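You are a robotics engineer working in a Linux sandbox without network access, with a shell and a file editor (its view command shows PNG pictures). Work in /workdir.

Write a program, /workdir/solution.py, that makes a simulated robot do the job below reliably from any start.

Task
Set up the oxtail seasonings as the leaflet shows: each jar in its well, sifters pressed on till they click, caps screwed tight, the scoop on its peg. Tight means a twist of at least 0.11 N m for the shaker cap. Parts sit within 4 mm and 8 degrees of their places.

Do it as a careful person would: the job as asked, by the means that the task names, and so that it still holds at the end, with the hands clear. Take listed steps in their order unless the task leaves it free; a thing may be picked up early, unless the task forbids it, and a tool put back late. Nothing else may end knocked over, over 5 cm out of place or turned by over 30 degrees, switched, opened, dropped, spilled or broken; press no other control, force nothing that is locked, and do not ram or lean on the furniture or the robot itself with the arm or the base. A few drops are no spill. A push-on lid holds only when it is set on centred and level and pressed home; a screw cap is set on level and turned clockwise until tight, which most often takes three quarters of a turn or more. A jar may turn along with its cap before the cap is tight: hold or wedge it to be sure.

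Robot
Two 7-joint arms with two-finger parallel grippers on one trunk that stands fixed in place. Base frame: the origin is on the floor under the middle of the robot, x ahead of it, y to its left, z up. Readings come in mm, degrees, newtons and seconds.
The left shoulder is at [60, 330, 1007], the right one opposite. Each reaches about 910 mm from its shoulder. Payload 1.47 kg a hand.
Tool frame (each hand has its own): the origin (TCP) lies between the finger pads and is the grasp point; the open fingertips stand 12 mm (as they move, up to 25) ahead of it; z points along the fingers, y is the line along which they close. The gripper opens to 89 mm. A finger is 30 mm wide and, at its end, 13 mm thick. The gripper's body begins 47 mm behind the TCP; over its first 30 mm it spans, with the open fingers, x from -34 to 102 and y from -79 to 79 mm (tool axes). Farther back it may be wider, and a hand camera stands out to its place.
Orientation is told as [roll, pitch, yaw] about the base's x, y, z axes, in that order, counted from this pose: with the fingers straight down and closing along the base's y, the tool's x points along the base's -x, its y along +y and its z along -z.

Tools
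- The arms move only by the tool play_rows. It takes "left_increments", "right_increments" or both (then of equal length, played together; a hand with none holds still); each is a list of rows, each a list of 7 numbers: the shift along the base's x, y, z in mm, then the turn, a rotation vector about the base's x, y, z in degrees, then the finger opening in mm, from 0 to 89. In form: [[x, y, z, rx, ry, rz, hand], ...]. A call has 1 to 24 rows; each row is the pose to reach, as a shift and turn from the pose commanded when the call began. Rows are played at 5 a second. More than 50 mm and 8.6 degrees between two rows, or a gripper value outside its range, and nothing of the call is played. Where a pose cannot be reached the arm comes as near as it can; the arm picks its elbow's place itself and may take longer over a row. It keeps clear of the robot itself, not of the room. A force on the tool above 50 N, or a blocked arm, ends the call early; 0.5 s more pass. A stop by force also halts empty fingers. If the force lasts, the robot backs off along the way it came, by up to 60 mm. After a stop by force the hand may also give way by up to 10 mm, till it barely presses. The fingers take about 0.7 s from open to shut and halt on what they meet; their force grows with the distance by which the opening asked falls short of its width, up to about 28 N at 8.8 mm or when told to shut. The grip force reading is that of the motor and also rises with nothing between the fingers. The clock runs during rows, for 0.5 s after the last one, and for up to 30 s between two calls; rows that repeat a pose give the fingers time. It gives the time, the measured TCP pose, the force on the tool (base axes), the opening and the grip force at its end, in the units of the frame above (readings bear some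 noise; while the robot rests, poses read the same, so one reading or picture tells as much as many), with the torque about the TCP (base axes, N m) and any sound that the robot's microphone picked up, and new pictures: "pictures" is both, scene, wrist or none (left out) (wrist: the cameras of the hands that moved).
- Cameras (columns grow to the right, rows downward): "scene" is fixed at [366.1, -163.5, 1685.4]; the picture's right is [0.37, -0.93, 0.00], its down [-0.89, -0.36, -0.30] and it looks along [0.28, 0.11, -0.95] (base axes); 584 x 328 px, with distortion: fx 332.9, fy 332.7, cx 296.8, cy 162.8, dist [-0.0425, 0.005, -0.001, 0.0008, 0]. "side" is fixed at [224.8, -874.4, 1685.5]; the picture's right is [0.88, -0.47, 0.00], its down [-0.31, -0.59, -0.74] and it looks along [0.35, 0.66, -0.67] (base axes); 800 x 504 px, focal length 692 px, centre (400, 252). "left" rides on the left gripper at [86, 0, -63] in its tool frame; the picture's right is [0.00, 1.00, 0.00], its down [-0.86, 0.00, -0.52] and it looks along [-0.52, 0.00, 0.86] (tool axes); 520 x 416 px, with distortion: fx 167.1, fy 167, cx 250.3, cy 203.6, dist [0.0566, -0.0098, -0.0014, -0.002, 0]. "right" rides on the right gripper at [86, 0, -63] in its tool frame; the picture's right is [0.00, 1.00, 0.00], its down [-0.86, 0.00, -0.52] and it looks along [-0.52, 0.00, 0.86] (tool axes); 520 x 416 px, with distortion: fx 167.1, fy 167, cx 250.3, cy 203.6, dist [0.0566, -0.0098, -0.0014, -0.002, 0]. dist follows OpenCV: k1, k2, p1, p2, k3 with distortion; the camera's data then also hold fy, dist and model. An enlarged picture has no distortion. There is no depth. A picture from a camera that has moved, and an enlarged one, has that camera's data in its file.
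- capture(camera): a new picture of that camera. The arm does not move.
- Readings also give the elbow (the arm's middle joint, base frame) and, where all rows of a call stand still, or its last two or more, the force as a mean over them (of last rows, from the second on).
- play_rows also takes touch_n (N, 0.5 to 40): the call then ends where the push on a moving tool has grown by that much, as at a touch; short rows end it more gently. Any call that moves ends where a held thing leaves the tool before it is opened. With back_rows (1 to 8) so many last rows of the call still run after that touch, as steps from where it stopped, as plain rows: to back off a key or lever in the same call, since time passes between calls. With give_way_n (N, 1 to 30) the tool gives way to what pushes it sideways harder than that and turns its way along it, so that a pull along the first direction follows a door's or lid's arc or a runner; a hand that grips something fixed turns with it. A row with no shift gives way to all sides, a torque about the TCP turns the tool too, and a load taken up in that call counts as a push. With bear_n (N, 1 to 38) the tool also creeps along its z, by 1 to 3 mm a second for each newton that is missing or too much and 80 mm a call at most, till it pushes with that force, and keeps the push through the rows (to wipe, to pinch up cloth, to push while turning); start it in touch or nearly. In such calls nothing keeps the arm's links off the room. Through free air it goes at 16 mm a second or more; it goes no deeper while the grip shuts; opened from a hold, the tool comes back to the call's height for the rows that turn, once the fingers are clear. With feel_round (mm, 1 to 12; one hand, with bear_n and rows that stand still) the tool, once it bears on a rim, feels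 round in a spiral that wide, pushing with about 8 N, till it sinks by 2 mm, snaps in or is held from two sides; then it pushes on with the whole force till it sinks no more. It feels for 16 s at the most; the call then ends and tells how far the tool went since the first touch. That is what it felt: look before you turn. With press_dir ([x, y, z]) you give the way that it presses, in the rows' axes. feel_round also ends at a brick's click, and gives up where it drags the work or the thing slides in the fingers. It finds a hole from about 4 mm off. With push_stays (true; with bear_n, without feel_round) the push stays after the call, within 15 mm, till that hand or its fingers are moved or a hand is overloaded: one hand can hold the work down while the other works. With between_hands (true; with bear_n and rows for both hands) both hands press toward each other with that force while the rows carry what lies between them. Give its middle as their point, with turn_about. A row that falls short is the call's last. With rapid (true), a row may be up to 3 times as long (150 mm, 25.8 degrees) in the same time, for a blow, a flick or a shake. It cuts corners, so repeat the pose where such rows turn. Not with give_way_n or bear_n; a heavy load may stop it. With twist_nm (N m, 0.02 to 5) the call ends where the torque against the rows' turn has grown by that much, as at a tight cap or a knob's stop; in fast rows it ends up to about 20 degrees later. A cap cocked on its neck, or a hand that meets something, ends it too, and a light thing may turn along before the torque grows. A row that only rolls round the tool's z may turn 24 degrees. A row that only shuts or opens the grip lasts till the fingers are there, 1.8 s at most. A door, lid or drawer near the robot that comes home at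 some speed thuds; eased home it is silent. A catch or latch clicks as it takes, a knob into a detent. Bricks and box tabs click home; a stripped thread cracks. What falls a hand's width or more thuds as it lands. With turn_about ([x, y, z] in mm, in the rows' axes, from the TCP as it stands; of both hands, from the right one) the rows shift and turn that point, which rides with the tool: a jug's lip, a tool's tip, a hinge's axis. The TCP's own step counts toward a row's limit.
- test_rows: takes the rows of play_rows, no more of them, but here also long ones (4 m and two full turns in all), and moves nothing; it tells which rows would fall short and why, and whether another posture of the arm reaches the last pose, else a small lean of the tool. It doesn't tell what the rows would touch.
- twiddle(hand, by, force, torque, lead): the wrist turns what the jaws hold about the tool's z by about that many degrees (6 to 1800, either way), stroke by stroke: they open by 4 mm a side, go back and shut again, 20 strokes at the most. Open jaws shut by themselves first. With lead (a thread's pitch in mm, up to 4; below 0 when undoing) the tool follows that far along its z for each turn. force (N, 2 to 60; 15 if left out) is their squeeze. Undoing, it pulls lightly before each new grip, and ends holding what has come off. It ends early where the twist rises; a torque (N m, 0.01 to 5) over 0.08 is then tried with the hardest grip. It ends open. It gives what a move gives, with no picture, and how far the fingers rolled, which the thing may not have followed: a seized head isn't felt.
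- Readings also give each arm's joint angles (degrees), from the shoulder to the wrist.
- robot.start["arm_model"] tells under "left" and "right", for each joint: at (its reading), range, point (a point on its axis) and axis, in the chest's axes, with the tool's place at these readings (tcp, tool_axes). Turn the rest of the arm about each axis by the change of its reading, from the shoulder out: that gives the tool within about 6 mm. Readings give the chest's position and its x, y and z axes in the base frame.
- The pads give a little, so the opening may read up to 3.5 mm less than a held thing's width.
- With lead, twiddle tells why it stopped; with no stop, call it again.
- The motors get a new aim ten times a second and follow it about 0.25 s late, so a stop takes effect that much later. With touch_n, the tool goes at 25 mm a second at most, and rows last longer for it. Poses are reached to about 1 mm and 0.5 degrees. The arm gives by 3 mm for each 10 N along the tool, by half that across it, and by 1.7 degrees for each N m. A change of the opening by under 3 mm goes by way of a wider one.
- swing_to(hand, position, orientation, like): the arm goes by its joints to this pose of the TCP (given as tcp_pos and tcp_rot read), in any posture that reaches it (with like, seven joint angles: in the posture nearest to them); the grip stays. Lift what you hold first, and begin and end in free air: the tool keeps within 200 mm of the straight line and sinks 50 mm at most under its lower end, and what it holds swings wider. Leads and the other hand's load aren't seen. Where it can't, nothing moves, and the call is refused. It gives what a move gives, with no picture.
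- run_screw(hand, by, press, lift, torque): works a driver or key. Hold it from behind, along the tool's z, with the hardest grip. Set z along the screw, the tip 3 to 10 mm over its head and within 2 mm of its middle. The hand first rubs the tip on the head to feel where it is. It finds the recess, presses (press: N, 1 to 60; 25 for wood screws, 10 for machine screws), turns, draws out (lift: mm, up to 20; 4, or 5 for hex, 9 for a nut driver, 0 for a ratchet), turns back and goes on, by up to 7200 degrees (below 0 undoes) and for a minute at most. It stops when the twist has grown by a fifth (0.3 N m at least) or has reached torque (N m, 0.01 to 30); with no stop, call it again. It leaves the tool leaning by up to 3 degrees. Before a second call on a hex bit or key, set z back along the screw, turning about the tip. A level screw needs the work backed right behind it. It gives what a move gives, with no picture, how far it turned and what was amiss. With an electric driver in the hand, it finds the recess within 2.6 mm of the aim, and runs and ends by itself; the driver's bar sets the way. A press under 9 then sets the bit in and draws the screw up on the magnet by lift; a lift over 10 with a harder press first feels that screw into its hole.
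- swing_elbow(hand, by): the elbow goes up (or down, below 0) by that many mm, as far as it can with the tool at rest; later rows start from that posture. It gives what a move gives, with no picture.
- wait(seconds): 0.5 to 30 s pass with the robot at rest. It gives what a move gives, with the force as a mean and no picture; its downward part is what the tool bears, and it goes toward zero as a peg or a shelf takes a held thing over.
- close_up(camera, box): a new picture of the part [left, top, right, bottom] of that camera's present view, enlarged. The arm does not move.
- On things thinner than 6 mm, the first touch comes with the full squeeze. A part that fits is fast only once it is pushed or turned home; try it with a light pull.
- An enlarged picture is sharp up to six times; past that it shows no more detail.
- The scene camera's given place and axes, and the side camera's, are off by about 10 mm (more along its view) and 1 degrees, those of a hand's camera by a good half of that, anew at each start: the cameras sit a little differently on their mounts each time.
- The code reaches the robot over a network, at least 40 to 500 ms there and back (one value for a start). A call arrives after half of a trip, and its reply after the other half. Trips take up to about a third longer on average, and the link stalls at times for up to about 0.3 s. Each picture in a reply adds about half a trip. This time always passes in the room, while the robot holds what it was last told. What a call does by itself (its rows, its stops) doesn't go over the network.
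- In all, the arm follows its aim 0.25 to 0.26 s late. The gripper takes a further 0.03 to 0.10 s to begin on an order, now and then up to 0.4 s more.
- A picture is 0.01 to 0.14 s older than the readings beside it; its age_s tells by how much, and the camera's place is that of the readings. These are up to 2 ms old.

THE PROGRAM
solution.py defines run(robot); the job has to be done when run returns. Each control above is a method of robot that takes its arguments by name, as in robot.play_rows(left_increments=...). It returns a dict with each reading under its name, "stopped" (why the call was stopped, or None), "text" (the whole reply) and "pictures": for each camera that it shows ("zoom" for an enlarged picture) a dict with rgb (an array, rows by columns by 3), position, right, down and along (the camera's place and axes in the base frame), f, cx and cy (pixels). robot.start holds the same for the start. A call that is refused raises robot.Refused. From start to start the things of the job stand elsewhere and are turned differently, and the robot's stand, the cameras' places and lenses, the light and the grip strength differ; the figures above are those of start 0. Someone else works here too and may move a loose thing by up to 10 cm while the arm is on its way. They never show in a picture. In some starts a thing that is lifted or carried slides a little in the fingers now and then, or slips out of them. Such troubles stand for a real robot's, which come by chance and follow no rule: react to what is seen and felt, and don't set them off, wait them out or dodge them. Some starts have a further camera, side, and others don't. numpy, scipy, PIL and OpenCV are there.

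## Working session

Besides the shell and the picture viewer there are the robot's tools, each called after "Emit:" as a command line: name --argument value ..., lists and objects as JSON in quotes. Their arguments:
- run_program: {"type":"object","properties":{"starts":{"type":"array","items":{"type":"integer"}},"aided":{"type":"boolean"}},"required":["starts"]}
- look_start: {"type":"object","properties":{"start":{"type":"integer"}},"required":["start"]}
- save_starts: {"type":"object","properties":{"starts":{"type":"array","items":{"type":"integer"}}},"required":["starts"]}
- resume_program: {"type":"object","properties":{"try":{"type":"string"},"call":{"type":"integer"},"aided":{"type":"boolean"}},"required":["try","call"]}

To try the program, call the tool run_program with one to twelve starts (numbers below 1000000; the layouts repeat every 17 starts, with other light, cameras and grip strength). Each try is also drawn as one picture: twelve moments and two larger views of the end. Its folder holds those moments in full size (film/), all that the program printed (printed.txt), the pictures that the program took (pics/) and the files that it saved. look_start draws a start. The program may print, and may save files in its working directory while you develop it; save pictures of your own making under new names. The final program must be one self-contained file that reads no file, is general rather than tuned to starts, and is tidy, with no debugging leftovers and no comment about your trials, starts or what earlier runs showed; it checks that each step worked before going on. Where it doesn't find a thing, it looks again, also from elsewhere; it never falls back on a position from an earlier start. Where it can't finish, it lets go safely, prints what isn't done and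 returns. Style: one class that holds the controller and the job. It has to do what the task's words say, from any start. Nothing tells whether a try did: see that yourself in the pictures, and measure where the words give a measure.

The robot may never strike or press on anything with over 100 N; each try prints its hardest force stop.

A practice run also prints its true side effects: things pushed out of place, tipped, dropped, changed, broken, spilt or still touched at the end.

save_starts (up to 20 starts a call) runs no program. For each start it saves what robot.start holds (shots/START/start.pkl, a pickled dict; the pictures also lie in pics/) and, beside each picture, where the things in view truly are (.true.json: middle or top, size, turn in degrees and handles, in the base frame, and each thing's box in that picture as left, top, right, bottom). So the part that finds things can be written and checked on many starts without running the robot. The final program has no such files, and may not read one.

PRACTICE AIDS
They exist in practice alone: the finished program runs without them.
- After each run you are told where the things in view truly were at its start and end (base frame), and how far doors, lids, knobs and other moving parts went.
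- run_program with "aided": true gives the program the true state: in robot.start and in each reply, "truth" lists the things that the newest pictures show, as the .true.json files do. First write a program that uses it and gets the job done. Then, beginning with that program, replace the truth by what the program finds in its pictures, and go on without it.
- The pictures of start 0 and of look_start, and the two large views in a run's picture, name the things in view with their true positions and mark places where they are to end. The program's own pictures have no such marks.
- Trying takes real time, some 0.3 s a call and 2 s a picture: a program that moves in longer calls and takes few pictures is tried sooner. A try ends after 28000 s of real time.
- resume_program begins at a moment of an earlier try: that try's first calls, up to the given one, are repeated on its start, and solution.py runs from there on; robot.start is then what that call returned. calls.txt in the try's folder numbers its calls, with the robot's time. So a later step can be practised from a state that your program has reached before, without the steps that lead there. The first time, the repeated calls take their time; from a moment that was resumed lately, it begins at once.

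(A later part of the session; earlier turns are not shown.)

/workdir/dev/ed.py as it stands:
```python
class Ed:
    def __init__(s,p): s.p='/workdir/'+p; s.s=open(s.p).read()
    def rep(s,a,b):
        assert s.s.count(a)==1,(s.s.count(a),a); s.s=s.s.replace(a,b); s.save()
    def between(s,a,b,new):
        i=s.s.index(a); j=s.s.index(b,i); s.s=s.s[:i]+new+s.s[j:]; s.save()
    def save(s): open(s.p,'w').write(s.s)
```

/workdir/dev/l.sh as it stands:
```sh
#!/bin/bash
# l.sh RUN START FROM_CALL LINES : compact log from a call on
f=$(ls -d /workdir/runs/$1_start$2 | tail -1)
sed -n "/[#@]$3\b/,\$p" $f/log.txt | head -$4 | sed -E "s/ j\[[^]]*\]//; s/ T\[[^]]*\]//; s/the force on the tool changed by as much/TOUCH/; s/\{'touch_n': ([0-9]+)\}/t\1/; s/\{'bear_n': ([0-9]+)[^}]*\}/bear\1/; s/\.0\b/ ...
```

```bash
cd /workdir; dev/l.sh 025 6 298 200 | sed -n '/>seat left\|>seat right/,/<seat False/p' | cut -c1-150 | head -30; echo; dev/l.sh 025 1 130 34 | cut -c1-170
```

```text
>seat left [654,9,747] @313
>hover left [654,9,747] 21 @313
  . 690s #315 l n7  at[650.4,17.7,818.5] a[91,5,-6] e[-0.2,-1,-0.8,0.4] F[0.6,0,-0.4] w16.2 
  p52 held True 0.99 [-0.8,0.8,0.8] free 0.98 [-0.5,0.8,1.3] 1 prior off[-1.5,-1.2,-0.6] yaw0 tilt6/6 now off[-0.8,-0.3,0.3] yaw0 tilt6/6
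  . 693s #317 l n3 t3 at[650.2,18.4,809.3] a[91,6,-6] e[0.3,0.8,0.8,0.1] F[-0.1,0.2,-0.1] w16.2 
  . 694s #318 l n3 t3 at[648.9,17.9,802.3] a[91,6,-6] e[-1,0.3,0.8,0.1] F[0.1,0.5,-0.2] w16.2 
  . 696s #319 l n3 t3 at[650.4,17,796.3] a[91,6,-6] e[0.5,-0.6,-0.2,0.1] F[-0.1,0.1,-0.2] w16.2 
>seat_scoop left [654,9,747] @319
  ! 698s #320 l n9 t3 at[650.8,18.1,780.3] a[91,6,-6] e[0.9,0.5,11.8,0.1] F[-0.8,0.1,0.3] w16.2 TOUCH
  . 700s #321 l n7  at[650.3,17.7,805.3] a[91,6,-6] e[-0.5,-0.4,0.8,0.1] F[0.2,0.2,-0.1] w16.2 
>hover left [654,9,747] 21 @321
  . 701s #323 l n4  at[649.4,17.4,817] a[91,6,-6] e[-0.5,-0.2,-1.5,0.2] F[0.2,0.1,-0.2] w16.2 
  p53 held True 0.99 [0.2,0,0.3] free 0.99 [0.3,0,0.5] 0 prior off[0,-0.3,0] yaw0 tilt6/6 now off[0,-0.4,0.3] yaw0 tilt6/6
  . 704s #325 l n3 t3 at[649.8,17.8,809.6] a[91,6,-6] e[-0.2,0.2,1.4,0.5] F[-0.2,0.2,-0.3] w16.2 
  . 705s #326 l n3 t3 at[649.8,17.7,801.2] a[91,6,-6] e[-0.2,0.1,0,0.3] F[0,-0.2,-0.3] w16.2 
  . 706s #327 l n3 t3 at[651,18,796.8] a[91,6,-6] e[1,0.4,0.6,0.3] F[0,0,-0.4] w16.2 
>seat_scoop left [654,9,747] @327
  ! 708s #328 l n10 t3 at[650.3,17.7,780.9] a[91,6,-6] e[0.3,0.1,12.7,0.3] F[-0.5,1.5,-0.6] w16.2 TOUCH
  . 710s #329 l n6  at[649.2,18.4,804.3] a[91,6,-6] e[-1.1,0.7,0,0.1] F[0.1,0.3,0] w16.2 
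>hover left [654,10,747] 21 @329
  . 712s #331 l n4  at[650.6,18.5,818.9] a[91,6,-6] e[0.6,-0.3,0.7,0.2] F[-0.2,0,-0.3] w16.2 
  p54 held True 0.96 [0.1,0,0.1] free 0.96 [0.1,0,0.2] 0 prior off[-0.6,-0.1,0.8] yaw0 tilt6/6 now off[-0.6,-0.3,0.9] yaw0 tilt6/6
  . 715s #333 l n3 t3 at[650.3,18.7,807.7] a[91,6,-6] e[0.3,-0.2,-0.4,0.2] F[0.4,0.1,-0.2] w16.2 
  . 716s #334 l n3 t3 at[650.1,19.3,801.1] a[90,6,-6] e[0.1,0.4,0,0.4] F[0.2,0.4,-0.3] w16.2 
  . 717s #335 l n3 t3 at[650.3,18.8,796.5] a[91,6,-6] e[0.3,-0.1,0.4,0.2] F[0.3,-0.2,-0.1] w16.2 
>seat_scoop left [654,10,747] @335
  ! 719s #336 l n10 t3 at[650.3,19.7,780.2] a[91,6,-6] e[0.3,0.8,12.1,0.3] F[1.9,-0.8,0.2] w16.2 TOUCH
  . 721s #337 l n6  at[649.5,18.4,804.6] a[91,6,-6] e[-0.8,-1.3,0.5,0.2] F[0,-0.1,-0.1] w16.2 
>hover left [654,8,747] 21 @337
  . 723s #339 l n4  at[649.8,16.2,818] a[91,6,-6] e[-0.2,-0.3,-0.1,0.2] F[0.4,-0.3,-0.4] w16.2 

  . 283s #130 l n9  at[719.5,105.4,902.6] a[-180,-5,0] e[-1,1.2,1.3,0.3] F[0.1,0,-0.1] w37.4 
  p34 held True 0.97 [-0.3,-1.2,0.5] free 0.99 [-0.3,-1.2,0.6] 1 prior off[-0.2,-1,-0.8] yaw0 tilt0/1 now off[0.1,0.3,-0.3] yaw0 tilt1/1
  . 286s #132 l n3 t3 at[720.9,101.9,890.4] a[180,-5,-1] e[0.9,-1,-0.4,0.3] F[0.2,0.3,0] w37.4 
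  . 288s #133 l n3 t3 at[720,102.7,884.8] a[180,-5,-1] e[0,-0.2,1,0.3] F[-0.1,-0.2,0.1] w37.4 
  . 289s #134 l n3 t3 at[720.2,103,879.1] a[180,-5,0] e[0.2,0.1,0.3,0.4] F[0,0.1,0.2] w37.4 
>seat_sifter left [722,104,842] @134
  ! 290s #135 l n7 t3 at[720.2,103.1,875.3] a[180,-5,0] e[0.2,0.2,14,0.5] F[0.3,0.7,1] w37.4 TOUCH
>feel_in left 20 @135
  ! 296s #136 l n3 bear20 at[724.1,104.1,870] a[180,-6,0] e[3.9,1,-5.3,0.9] F[-0.8,0.4,8.1] w36.9 it sank and bears again,or is held from  first touch=[3.5,1.3,-5.2]
  . 298s #137 l n3  at[724.3,104.3,868.9] a[180,-6,0] e[0.2,0.2,-1.1,0.1] F[0.2,0,0.2] w49.9 
  . 300s #138 l n6  at[718.1,104.8,928.8] a[180,-6,0] e[0.5,1.1,-0.8,0.1] F[-0.4,0,0.3] w49.9 
>confirm left first sifter [722,104,842] @138
  p35 examine left first sifter 0.57 moved [6.2,-0.1,0] off[1.5,0.1,-3.5] yaw0 tilt0/20 
>take first sifter left [180,-5,0] [2.1,0,26.6] @139
  . 304s #141 l n5  at[713.5,105.2,983.5] a[180,-5,0] e[-1.5,-1.5,0,0.2] F[-0.1,-0.1,0.3] w53.9 
  p36 examine left first sifter 0.62 moved [0.1,0,0] off[1.6,0.1,-3.5] yaw0 tilt0/20 
  . 309s #143 l n7 t4 at[723.7,105.2,915.3] a[180,-5,0] e[1.4,1.1,-1.2,0.2] F[-0.2,0.1,0] w53.9 
  p37 examine left first sifter 0.52 moved [-1.1,-0.1,0] off[0.5,0,-3.5] yaw0 tilt0/20 
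  . 312s #145 l n4 t4 at[724.2,104.3,888.9] a[-180,-5,0] e[0.5,0.3,0.3,0.6] F[0.2,-0.2,-0.2] w53.9 
  . 314s #146 l n4 t4 at[725.8,104.1,872.7] a[180,-5,0] e[0.4,0.1,0,0.2] F[0.2,-0.2,0] w53.9 
  . 315s #147 l n3 t4 at[724.8,103.7,868.8] a[180,-5,0] e[-0.6,-0.3,0.1,0.2] F[0.1,0.1,0] w53.9 
  . 317s #148 l n3  at[724.7,104,869.2] a[180,-5,0] e[-0.5,0.1,0.5,0.4] F[0,-0.1,0.1] w37.3 
  . 319s #149 l n5  at[725.8,103.8,894] a[180,-5,0] e[0.6,-0.1,0.3,0.4] F[0,0.1,0] w37.3 
>seat left [722,104,842] @149
>hover left [722,104,842] 10.5 @149
  . 321s #151 l n4  at[719.2,103.5,902.1] a[-180,-5,0] e[-0.4,-0.7,0.4,0.4] F[0.1,0,0.1] w37.3 
  p38 held True 0.34 [0.8,-0.8,0] free 0.92 [4.4,-1.2,4.4] 20 prior off[3.5,-0.7,-3.7] yaw-0 tilt0/20 now off[0.6,0.6,0.4] yaw-0 tilt20/20
  . 324s #153 l n6 t3 at[715.5,103.2,886.9] a[179,-25,-1] e[-0.6,0.2,0.4,0.4] F[-0.2,-0.2,0.1] w37.3 
  . 326s #154 l n3 t3 at[716.4,103.5,879.2] a[180,-25,0] e[0.3,0.5,-0.3,0.3] F[-0.3,-0.2,-0.2] w37.3 
  . 327s #155 l n3 t3 at[716.4,103.4,874.9] a[180,-25,0] e[0.3,0.4,0.4,0.4] F[0.1,0,-0.2] w37.3 
>seat_sifter left [722,104,842] @155
  ! 328s #156 l n7 t3 at[716.3,103.1,871.1] a[180,-25,0] e[0.2,0.1,14.1,0.4] F[-0.3,0.6,0.6] w37.3 TOUCH
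>feel_in left 20 @156
  ! 337s #157 l n3 bear20 at[713.6,103.4,863.8] a[179,-26,-1] e[-2.7,0.3,-7.3,1.9] F[-0.5,1.6,8.1] w37.3 it sank and bears again,or is held from  first touch=[-2.9,0.5,-6
```

Emit:
run_program --starts '[8,9,10,11,12,13,14,15,16]' --aided true

```text
start 8: the program ran to its end; ended at 635 s after 318 calls; force stops 0; side effects: none; picture: runs/026_start8/film.png
truly, at the start (base frame, mm): square curry jar middle [714.0, 369.0, 790.0], turned 4.0 degrees; square allspice jar middle [719.0, 270.0, 790.0], turned -15.0 degrees; measuring scoop middle [813.0, 11.0, 749.0], turned 75.0 degrees; sifter middle [571.0, 65.0, 744.0], turned -161.0 degrees; shaker cap middle [559.0, -60.0, 751.0], turned -91.0 degrees; sifter middle [721.0, -61.0, 744.0], turned 70.0 degrees; shaker cap middle [580.0, -150.0, 751.0], turned -56.0 degrees; large curried oxtail piece middle [586.0, -374.0, 761.0], turned 131.0 degrees; pepper sauce pot middle [595.0, 740.0, 756.0], turned -90.0 degrees; large curried oxtail piece middle [654.0, -375.0, 761.0], turned -70.0 degrees
truly, at the end (base frame, mm): square curry jar middle [721.0, 154.0, 798.0], turned -1.0 degrees; square allspice jar middle [721.0, 66.0, 798.0], turned -1.0 degrees; measuring scoop middle [653.0, 109.0, 757.0], turned -90.0 degrees; sifter middle [721.0, 154.0, 847.0], turned -99.0 degrees; shaker cap middle [721.0, 154.0, 843.0], turned 133.0 degrees; sifter middle [721.0, 66.0, 847.0], turned 37.0 degrees; shaker cap middle [721.0, 66.0, 843.0], turned 167.0 degrees; large curried oxtail piece middle [587.0, -525.0, 761.0], turned 64.0 degrees; small curried oxtail piece middle [583.0, -448.0, 761.0], turned -70.0 degrees; large curried oxtail piece middle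 [586.0, -374.0, 761.0], turned 131.0 degrees; butcher tray middle [620.0, -450.0, 747.0], turned -90.0 degrees
All steps are done.

start 9: the program ran to its end; ended at 862 s after 389 calls; force stops 0; side effects: none; picture: runs/026_start9/film.png
truly, at the start (base frame, mm): square curry jar middle [731.0, 109.0, 790.0], turned 32.0 degrees; square allspice jar middle [598.0, 113.0, 790.0], turned 1.0 degrees; measuring scoop middle [730.0, 235.0, 749.0], turned -158.0 degrees; sifter middle [721.0, -299.0, 744.0], turned -33.0 degrees; shaker cap middle [590.0, -122.0, 751.0], turned 31.0 degrees; sifter middle [570.0, -285.0, 744.0], turned -152.0 degrees; shaker cap middle [731.0, -220.0, 751.0], turned -86.0 degrees
truly, at the end (base frame, mm): square curry jar middle [721.0, 4.0, 798.0], turned 89.0 degrees; square allspice jar middle [721.0, -84.0, 798.0], turned 89.0 degrees; measuring scoop middle [654.0, -40.0, 757.0], turned -90.0 degrees; sifter middle [721.0, 4.0, 847.0], turned 55.0 degrees; shaker cap middle [721.0, 4.0, 843.0], turned -134.0 degrees; sifter middle [721.0, -84.0, 847.0], turned -8.0 degrees; shaker cap middle [721.0, -84.0, 843.0], turned -163.0 degrees; large curried oxtail piece middle [587.0, -524.0, 761.0], turned 131.0 degrees; small curried oxtail piece middle [583.0, -598.0, 761.0], turned -70.0 degrees; pepper sauce pot middle [595.0, 590.0, 756.0], turned -90.0 degrees; large curried oxtail piece middle [587.0, -675.0, 761.0], turned 64.0 degrees; butcher tray middle [620.0, -600.0, 747.0], turned -90.0 degrees; large curried oxtail piece middle [654.0, -525.0, 761.0], turned -70.0 degrees
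All steps are done.

start 10: the program ran to its end; ended at 636 s after 306 calls; force stops 0; side effects: none; picture: runs/026_start10/film.png
truly, at the start (base frame, mm): square curry jar middle [764.0, 205.0, 790.0], turned 66.0 degrees; square allspice jar middle [828.0, 283.0, 790.0], turned 168.0 degrees; measuring scoop middle [677.0, 277.0, 749.0], turned 98.0 degrees; sifter middle [562.0, 138.0, 744.0], turned 30.0 degrees; shaker cap middle [624.0, -184.0, 751.0], turned -175.0 degrees; sifter middle [672.0, -286.0, 744.0], turned 25.0 degrees; shaker cap middle [555.0, -49.0, 751.0], turned -159.0 degrees; large curried oxtail piece middle [586.0, -425.0, 761.0], turned 131.0 degrees
truly, at the end (base frame, mm): square curry jar middle [721.0, 104.0, 798.0], turned 88.0 degrees; square allspice jar middle [721.0, 16.0, 798.0], turned 90.0 degrees; measuring scoop middle [655.0, 59.0, 757.0], turned -90.0 degrees; sifter middle [721.0, 104.0, 847.0], turned 148.0 degrees; shaker cap middle [721.0, 104.0, 843.0], turned 48.0 degrees; sifter middle [721.0, 16.0, 847.0], turned 130.0 degrees; shaker cap middle [721.0, 16.0, 843.0], turned 35.0 degrees; small curried oxtail piece middle [582.0, -499.0, 761.0], turned -70.0 degrees; large curried oxtail piece middle [586.0, -575.0, 761.0], turned 64.0 degrees; large curried oxtail piece middle [586.0, -425.0, 761.0], turned 131.0 degrees; butcher tray middle [620.0, -500.0, 747.0], turned -90.0 degrees; large curried oxtail piece middle [654.0, -500.0, 761.0], turned -3.0 degrees
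All steps are done.

start 11: the program ran to its end; ended at 598 s after 283 calls; force stops 0; side effects: none; picture: runs/026_start11/film.png
truly, at the start (base frame, mm): square curry jar middle [726.0, 312.0, 790.0], turned 46.0 degrees; square allspice jar middle [555.0, 43.0, 790.0], turned -177.0 degrees; measuring scoop middle [596.0, -67.0, 749.0], turned -22.0 degrees; sifter middle [818.0, -169.0, 744.0], turned 58.0 degrees; shaker cap middle [744.0, -114.0, 751.0], turned -66.0 degrees; sifter middle [654.0, -227.0, 744.0], turned 57.0 degrees; shaker cap middle [631.0, 220.0, 751.0], turned -77.0 degrees; large curried oxtail piece middle [586.0, -575.0, 761.0], turned 64.0 degrees; small curried oxtail piece middle [582.0, -499.0, 761.0], turned -70.0 degrees; large curried oxtail piece middle [586.0, -425.0, 761.0], turned 131.0 degrees; butcher tray middle [620.0, -500.0, 747.0], turned -90.0 degrees; small curried oxtail piece middle [654.0, -576.0, 761.0], turned -3.0 degrees; large curried oxtail piece middle [654.0, -500.0, 761.0], turned -3.0 degrees; large curried oxtail piece middle [654.0, -425.0, 761.0], turned -70.0 degrees
truly, at the end (base frame, mm): square curry jar middle [721.0, 104.0, 798.0], turned 89.0 degrees; square allspice jar middle [721.0, 16.0, 798.0], turned -90.0 degrees; measuring scoop middle [654.0, 59.0, 757.0], turned -89.0 degrees; sifter middle [721.0, 104.0, 847.0], turned 102.0 degrees; shaker cap middle [721.0, 104.0, 843.0], turned 127.0 degrees; sifter middle [721.0, 16.0, 847.0], turned 161.0 degrees; shaker cap middle [721.0, 16.0, 843.0], turned 177.0 degrees; small curried oxtail piece middle [582.0, -499.0, 761.0], turned -70.0 degrees; large curried oxtail piece middle [586.0, -425.0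, 761.0], turned 131.0 degrees; large curried oxtail piece middle [586.0, -575.0, 761.0], turned 64.0 degrees; butcher tray middle [620.0, -500.0, 747.0], turned -90.0 degrees; large curried oxtail piece middle [654.0, -500.0, 761.0], turned -3.0 degrees
All steps are done.

start 12: the program ran to its end; ended at 659 s after 306 calls; force stops 0; side effects: none; picture: runs/026_start12/film.png
truly, at the start (base frame, mm): square curry jar middle [625.0, 83.0, 790.0], turned 75.0 degrees; square allspice jar middle [542.0, 18.0, 790.0], turned -15.0 degrees; measuring scoop middle [665.0, 186.0, 749.0], turned 22.0 degrees; sifter middle [606.0, -303.0, 744.0], turned -80.0 degrees; shaker cap middle [607.0, -151.0, 751.0], turned -139.0 degrees; sifter middle [660.0, -384.0, 744.0], turned -148.0 degrees; shaker cap middle [620.0, -226.0, 751.0], turned 6.0 degrees; large curried oxtail piece middle [586.0, -525.0, 761.0], turned 131.0 degrees; large curried oxtail piece middle [654.0, -525.0, 761.0], turned -70.0 degrees; small curried oxtail piece middle [582.0, -599.0, 761.0], turned -70.0 degrees; large curried oxtail piece middle [654.0, -600.0, 761.0], turned -3.0 degrees; butcher tray middle [620.0, -600.0, 747.0], turned -90.0 degrees; large curried oxtail piece middle [586.0, -675.0, 761.0], turned 64.0 degrees; small curried oxtail piece middle [654.0, -676.0, 761.0], turned -3.0 degrees
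truly, at the end (base frame, mm): square curry jar middle [721.0, 4.0, 798.0], turned 179.0 degrees; square allspice jar middle [721.0, -84.0, 798.0], turned 88.0 degrees; measuring scoop middle [654.0, -41.0, 757.0], turned -90.0 degrees; sifter middle [721.0, -84.0, 847.0], turned 37.0 degrees; shaker cap middle [721.0, 4.0, 843.0], turned -35.0 degrees; sifter middle [721.0, 4.0, 847.0], turned -30.0 degrees; shaker cap middle [721.0, -84.0, 843.0], turned -57.0 degrees; large curried oxtail piece middle [586.0, -525.0, 761.0], turned 131.0 degrees; small curried oxtail piece middle [582.0, -599.0, 761.0], turned -70.0 degrees; pepper sauce pot middle [595.0, 590.0, 756.0], turned -90.0 degrees; large curried oxtail piece middle [586.0, -675.0, 761.0], turned 64.0 degrees; butcher tray middle [620.0, -600.0, 747.0], turned -90.0 degrees; large curried oxtail piece middle [654.0, -525.0, 761.0], turned -70.0 degrees
All steps are done.

start 13: the program ran to its end; ended at 712 s after 317 calls; force stops 0; side effects: none; picture: runs/026_start13/film.png
truly, at the start (base frame, mm): square curry jar middle [561.0, 114.0, 790.0], turned -103.0 degrees; square allspice jar middle [735.0, 298.0, 790.0], turned 27.0 degrees; measuring scoop middle [758.0, 170.0, 749.0], turned 109.0 degrees; sifter middle [604.0, -116.0, 744.0], turned -23.0 degrees; shaker cap middle [621.0, -234.0, 751.0], turned -84.0 degrees; sifter middle [762.0, -133.0, 744.0], turned 137.0 degrees; shaker cap middle [687.0, -188.0, 751.0], turned -86.0 degrees; large curried oxtail piece middle [586.0, -424.0, 761.0], turned 131.0 degrees; leaflet middle [942.0, 119.0, 873.0], turned -85.0 degrees; large curried oxtail piece middle [654.0, -425.0, 761.0], turned -70.0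 degrees
truly, at the end (base frame, mm): square curry jar middle [721.0, 105.0, 798.0], turned -1.0 degrees; square allspice jar middle [721.0, 16.0, 798.0], turned 88.0 degrees; measuring scoop middle [654.0, 60.0, 757.0], turned -90.0 degrees; sifter middle [721.0, 105.0, 847.0], turned 76.0 degrees; shaker cap middle [721.0, 105.0, 843.0], turned 140.0 degrees; sifter middle [721.0, 16.0, 847.0], turned 180.0 degrees; shaker cap middle [721.0, 16.0, 843.0], turned -163.0 degrees; small curried oxtail piece middle [583.0, -498.0, 761.0], turned -70.0 degrees; large curried oxtail piece middle [586.0, -424.0, 761.0], turned 131.0 degrees; large curried oxtail piece middle [587.0, -575.0, 761.0], turned 64.0 degrees; butcher tray middle [620.0, -500.0, 747.0], turned -90.0 degrees; large curried oxtail piece middle [654.0, -500.0, 761.0], turned -3.0 degrees; pepper sauce pot middle [595.0, 690.0, 756.0], turned -90.0 degrees
All steps are done.

start 14: the program ran to its end; ended at 705 s after 327 calls; force stops 0; side effects: none; picture: runs/026_start14/film.png
truly, at the start (base frame, mm): square curry jar middle [555.0, 190.0, 790.0], turned -158.0 degrees; square allspice jar middle [816.0, 335.0, 790.0], turned -133.0 degrees; measuring scoop middle [712.0, 238.0, 749.0], turned -171.0 degrees; sifter middle [569.0, 60.0, 744.0], turned 45.0 degrees; shaker cap middle [771.0, -247.0, 751.0], turned 107.0 degrees; sifter middle [829.0, -2.0, 744.0], turned -7.0 degrees; shaker cap middle [642.0, -114.0, 751.0], turned 32.0 degrees; large curried oxtail piece middle [586.0, -424.0, 761.0], turned 131.0 degrees; large curried oxtail piece middle [654.0, -425.0, 761.0], turned -70.0 degrees; small curried oxtail piece middle [583.0, -498.0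, 761.0], turned -70.0 degrees
truly, at the end (base frame, mm): square curry jar middle [720.0, 104.0, 798.0], turned -91.0 degrees; square allspice jar middle [721.0, 16.0, 798.0], turned 178.0 degrees; measuring scoop middle [653.0, 60.0, 757.0], turned -89.0 degrees; sifter middle [721.0, 16.0, 847.0], turned 163.0 degrees; shaker cap middle [720.0, 104.0, 843.0], turned 15.0 degrees; sifter middle [720.0, 104.0, 847.0], turned -22.0 degrees; shaker cap middle [721.0, 16.0, 843.0], turned -104.0 degrees; small curried oxtail piece middle [583.0, -498.0, 761.0], turned -70.0 degrees; large curried oxtail piece middle [586.0, -424.0, 761.0], turned 131.0 degrees; large curried oxtail piece middle [587.0, -575.0, 761.0], turned 64.0 degrees; butcher tray middle [620.0, -500.0, 747.0], turned -90.0 degrees; large curried oxtail piece middle [654.0, -500.0, 761.0], turned -3.0 degrees
All steps are done.

start 15: the program ran to its end; ended at 666 s after 334 calls; force stops 0; side effects: none; picture: runs/026_start15/film.png
truly, at the start (base frame, mm): square curry jar middle [573.0, 59.0, 790.0], turned 162.0 degrees; square allspice jar middle [632.0, 255.0, 790.0], turned 66.0 degrees; measuring scoop middle [790.0, 231.0, 749.0], turned 32.0 degrees; sifter middle [706.0, -94.0, 744.0], turned 178.0 degrees; shaker cap middle [565.0, -114.0, 751.0], turned 23.0 degrees; sifter middle [757.0, -187.0, 744.0], turned 22.0 degrees; shaker cap middle [679.0, -246.0, 751.0], turned 169.0 degrees; large curried oxtail piece middle [586.0, -424.0, 761.0], turned 131.0 degrees; large curried oxtail piece middle [654.0, -425.0, 761.0], turned -70.0 degrees; small curried oxtail piece middle [583.0, -498.0, 761.0], turned -70.0 degrees; butcher tray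 middle [620.0, -500.0, 747.0], turned -90.0 degrees; large curried oxtail piece middle [654.0, -500.0, 761.0], turned -3.0 degrees; large curried oxtail piece middle [587.0, -575.0, 761.0], turned 64.0 degrees
truly, at the end (base frame, mm): square curry jar middle [721.0, 105.0, 798.0], turned -91.0 degrees; square allspice jar middle [720.0, 17.0, 798.0], turned 180.0 degrees; measuring scoop middle [653.0, 60.0, 757.0], turned -90.0 degrees; sifter middle [721.0, 105.0, 847.0], turned 133.0 degrees; shaker cap middle [721.0, 105.0, 843.0], turned -24.0 degrees; sifter middle [720.0, 17.0, 847.0], turned -76.0 degrees; shaker cap middle [720.0, 17.0, 843.0], turned 92.0 degrees; small curried oxtail piece middle [583.0, -498.0, 761.0], turned -70.0 degrees; large curried oxtail piece middle [586.0, -424.0, 761.0], turned 131.0 degrees; large curried oxtail piece middle [587.0, -575.0, 761.0], turned 64.0 degrees; butcher tray middle [620.0, -500.0, 747.0], turned -90.0 degrees; large curried oxtail piece middle [654.0, -500.0, 761.0], turned -3.0 degrees
All steps are done.

start 16: the program ran to its end; ended at 644 s after 284 calls; force stops 0; side effects: none; picture: runs/026_start16/film.png
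truly, at the start (base frame, mm): square curry jar middle [707.0, 247.0, 790.0], turned 66.0 degrees; square allspice jar middle [779.0, 141.0, 790.0], turned -66.0 degrees; measuring scoop middle [600.0, 112.0, 749.0], turned -130.0 degrees; sifter middle [790.0, -194.0, 744.0], turned -144.0 degrees; shaker cap middle [683.0, -270.0, 751.0], turned -173.0 degrees; sifter middle [559.0, -223.0, 744.0], turned -125.0 degrees; shaker cap middle [571.0, -135.0, 751.0], turned -114.0 degrees; large curried oxtail piece middle [587.0, -524.0, 761.0], turned 131.0 degrees; large curried oxtail piece middle [654.0, -525.0, 761.0], turned -70.0 degrees; small curried oxtail piece middle [583.0, -598.0, 761.0], turned -70.0 degrees; large curried oxtail piece middle [654.0, -600.0, 761.0], turned -3.0 degrees; butcher tray middle [620.0, -600.0, 747.0], turned -90.0 degrees
truly, at the end (base frame, mm): square curry jar middle [721.0, 4.0, 798.0], turned 179.0 degrees; square allspice jar middle [722.0, -84.0, 798.0], turned 0.0 degrees; measuring scoop middle [653.0, -40.0, 757.0], turned -89.0 degrees; sifter middle [721.0, 4.0, 847.0], turned -134.0 degrees; shaker cap middle [721.0, 4.0, 843.0], turned 97.0 degrees; sifter middle [722.0, -84.0, 847.0], turned -20.0 degrees; shaker cap middle [722.0, -84.0, 843.0], turned 170.0 degrees; large curried oxtail piece middle [587.0, -524.0, 761.0], turned 131.0 degrees; small curried oxtail piece middle [583.0, -598.0, 761.0], turned -70.0 degrees; pepper sauce pot middle [595.0, 590.0, 756.0], turned -90.0 degrees; large curried oxtail piece middle [587.0, -675.0, 761.0], turned 64.0 degrees; butcher tray middle [620.0, -600.0, 747.0], turned -90.0 degrees
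All steps are done.
```

```bash
cd /workdir; python3 dev/sum.py 026
```

```text
== 8 All steps are done.
  [] swing
  [curry@54] p22 held 0.52/0.85 [1.6,-0.7,0.5] 0
  [allspice@74] >feel_in
  [second sifter curry@95] >feel_in
  [first sifter allspice@116] >feel_in
  [scoop@249] >put_aside; >set_down
== 9 All steps are done.
  [] swing
  [curry@52] p22 held 0.54/0.71 [0.7,-1.8,3.8] 1; >feel_in
  [allspice@73] swing
  [first sifter curry@98] p29 right first 0.00 REJ; <take False; >survey; LEFT #128; <hover False; <seat False; >survey
  [green@269] swing
  [scoop@304] >set_down; <seat False
== 10 All steps are done.
  [] swing
  [allspice@74] >feel_in
  [red curry@144] <seat_cap False
  [green allspice@214] p43 left green 0.07 REJ; <take False; >survey
== 11 All steps are done.
  [] swing
== 12 All steps are done.
  [] swing
  [curry@54] p22 held 0.64/0.87 [-1.5,-0.2,-5.7] 3; >feel_in
  [allspice@75] swing; p26 held 0.47/0.83 [-4.0,-0.3,-10.5] 4
  [first sifter curry@100] swing
  [second sifter allspice@127] >feel_in
  [scoop@262] p48 held 0.76/0.95 [-2.7,0.2,-2.1] 2
== 13 All steps are done.
  [] swing; swing
  [curry@52] >feel_in
  [allspice@74] >feel_in
  [second sifter curry@95] >feel_in
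  [green@230] swing
  [scoop@267] >put_aside; >set_down
== 14 All steps are done.
  [] swing
  [first sifter@53] >put_aside; >set_down
  [curry@74] swing
  [red@208] swing
  [scoop@301] swing
== 15 All steps are done.
  [] swing
  [curry@52] p22 held 0.52/0.82 [-1.1,0.4,-1.5] 0
  [first sifter curry@94] swing; <take False; >survey; p38 held 0.66/0.93 [2.6,0.9,0.4] 9; >feel_in
  [second sifter allspice@141] LEFT #153; <hover False; <seat False; >survey; >feel_in
  [red curry@184] swing
  [scoop@305] swing; p63 held 0.49/0.94 [4.3,-0.2,-7.0] 13
== 16 All steps are done.
  [] swing
  [allspice@75] >feel_in
  [first sifter curry@97] swing; >feel_in
  [second sifter allspice@124] p34 held 0.83/0.97 [-0.2,0.4,1.0] 1
```

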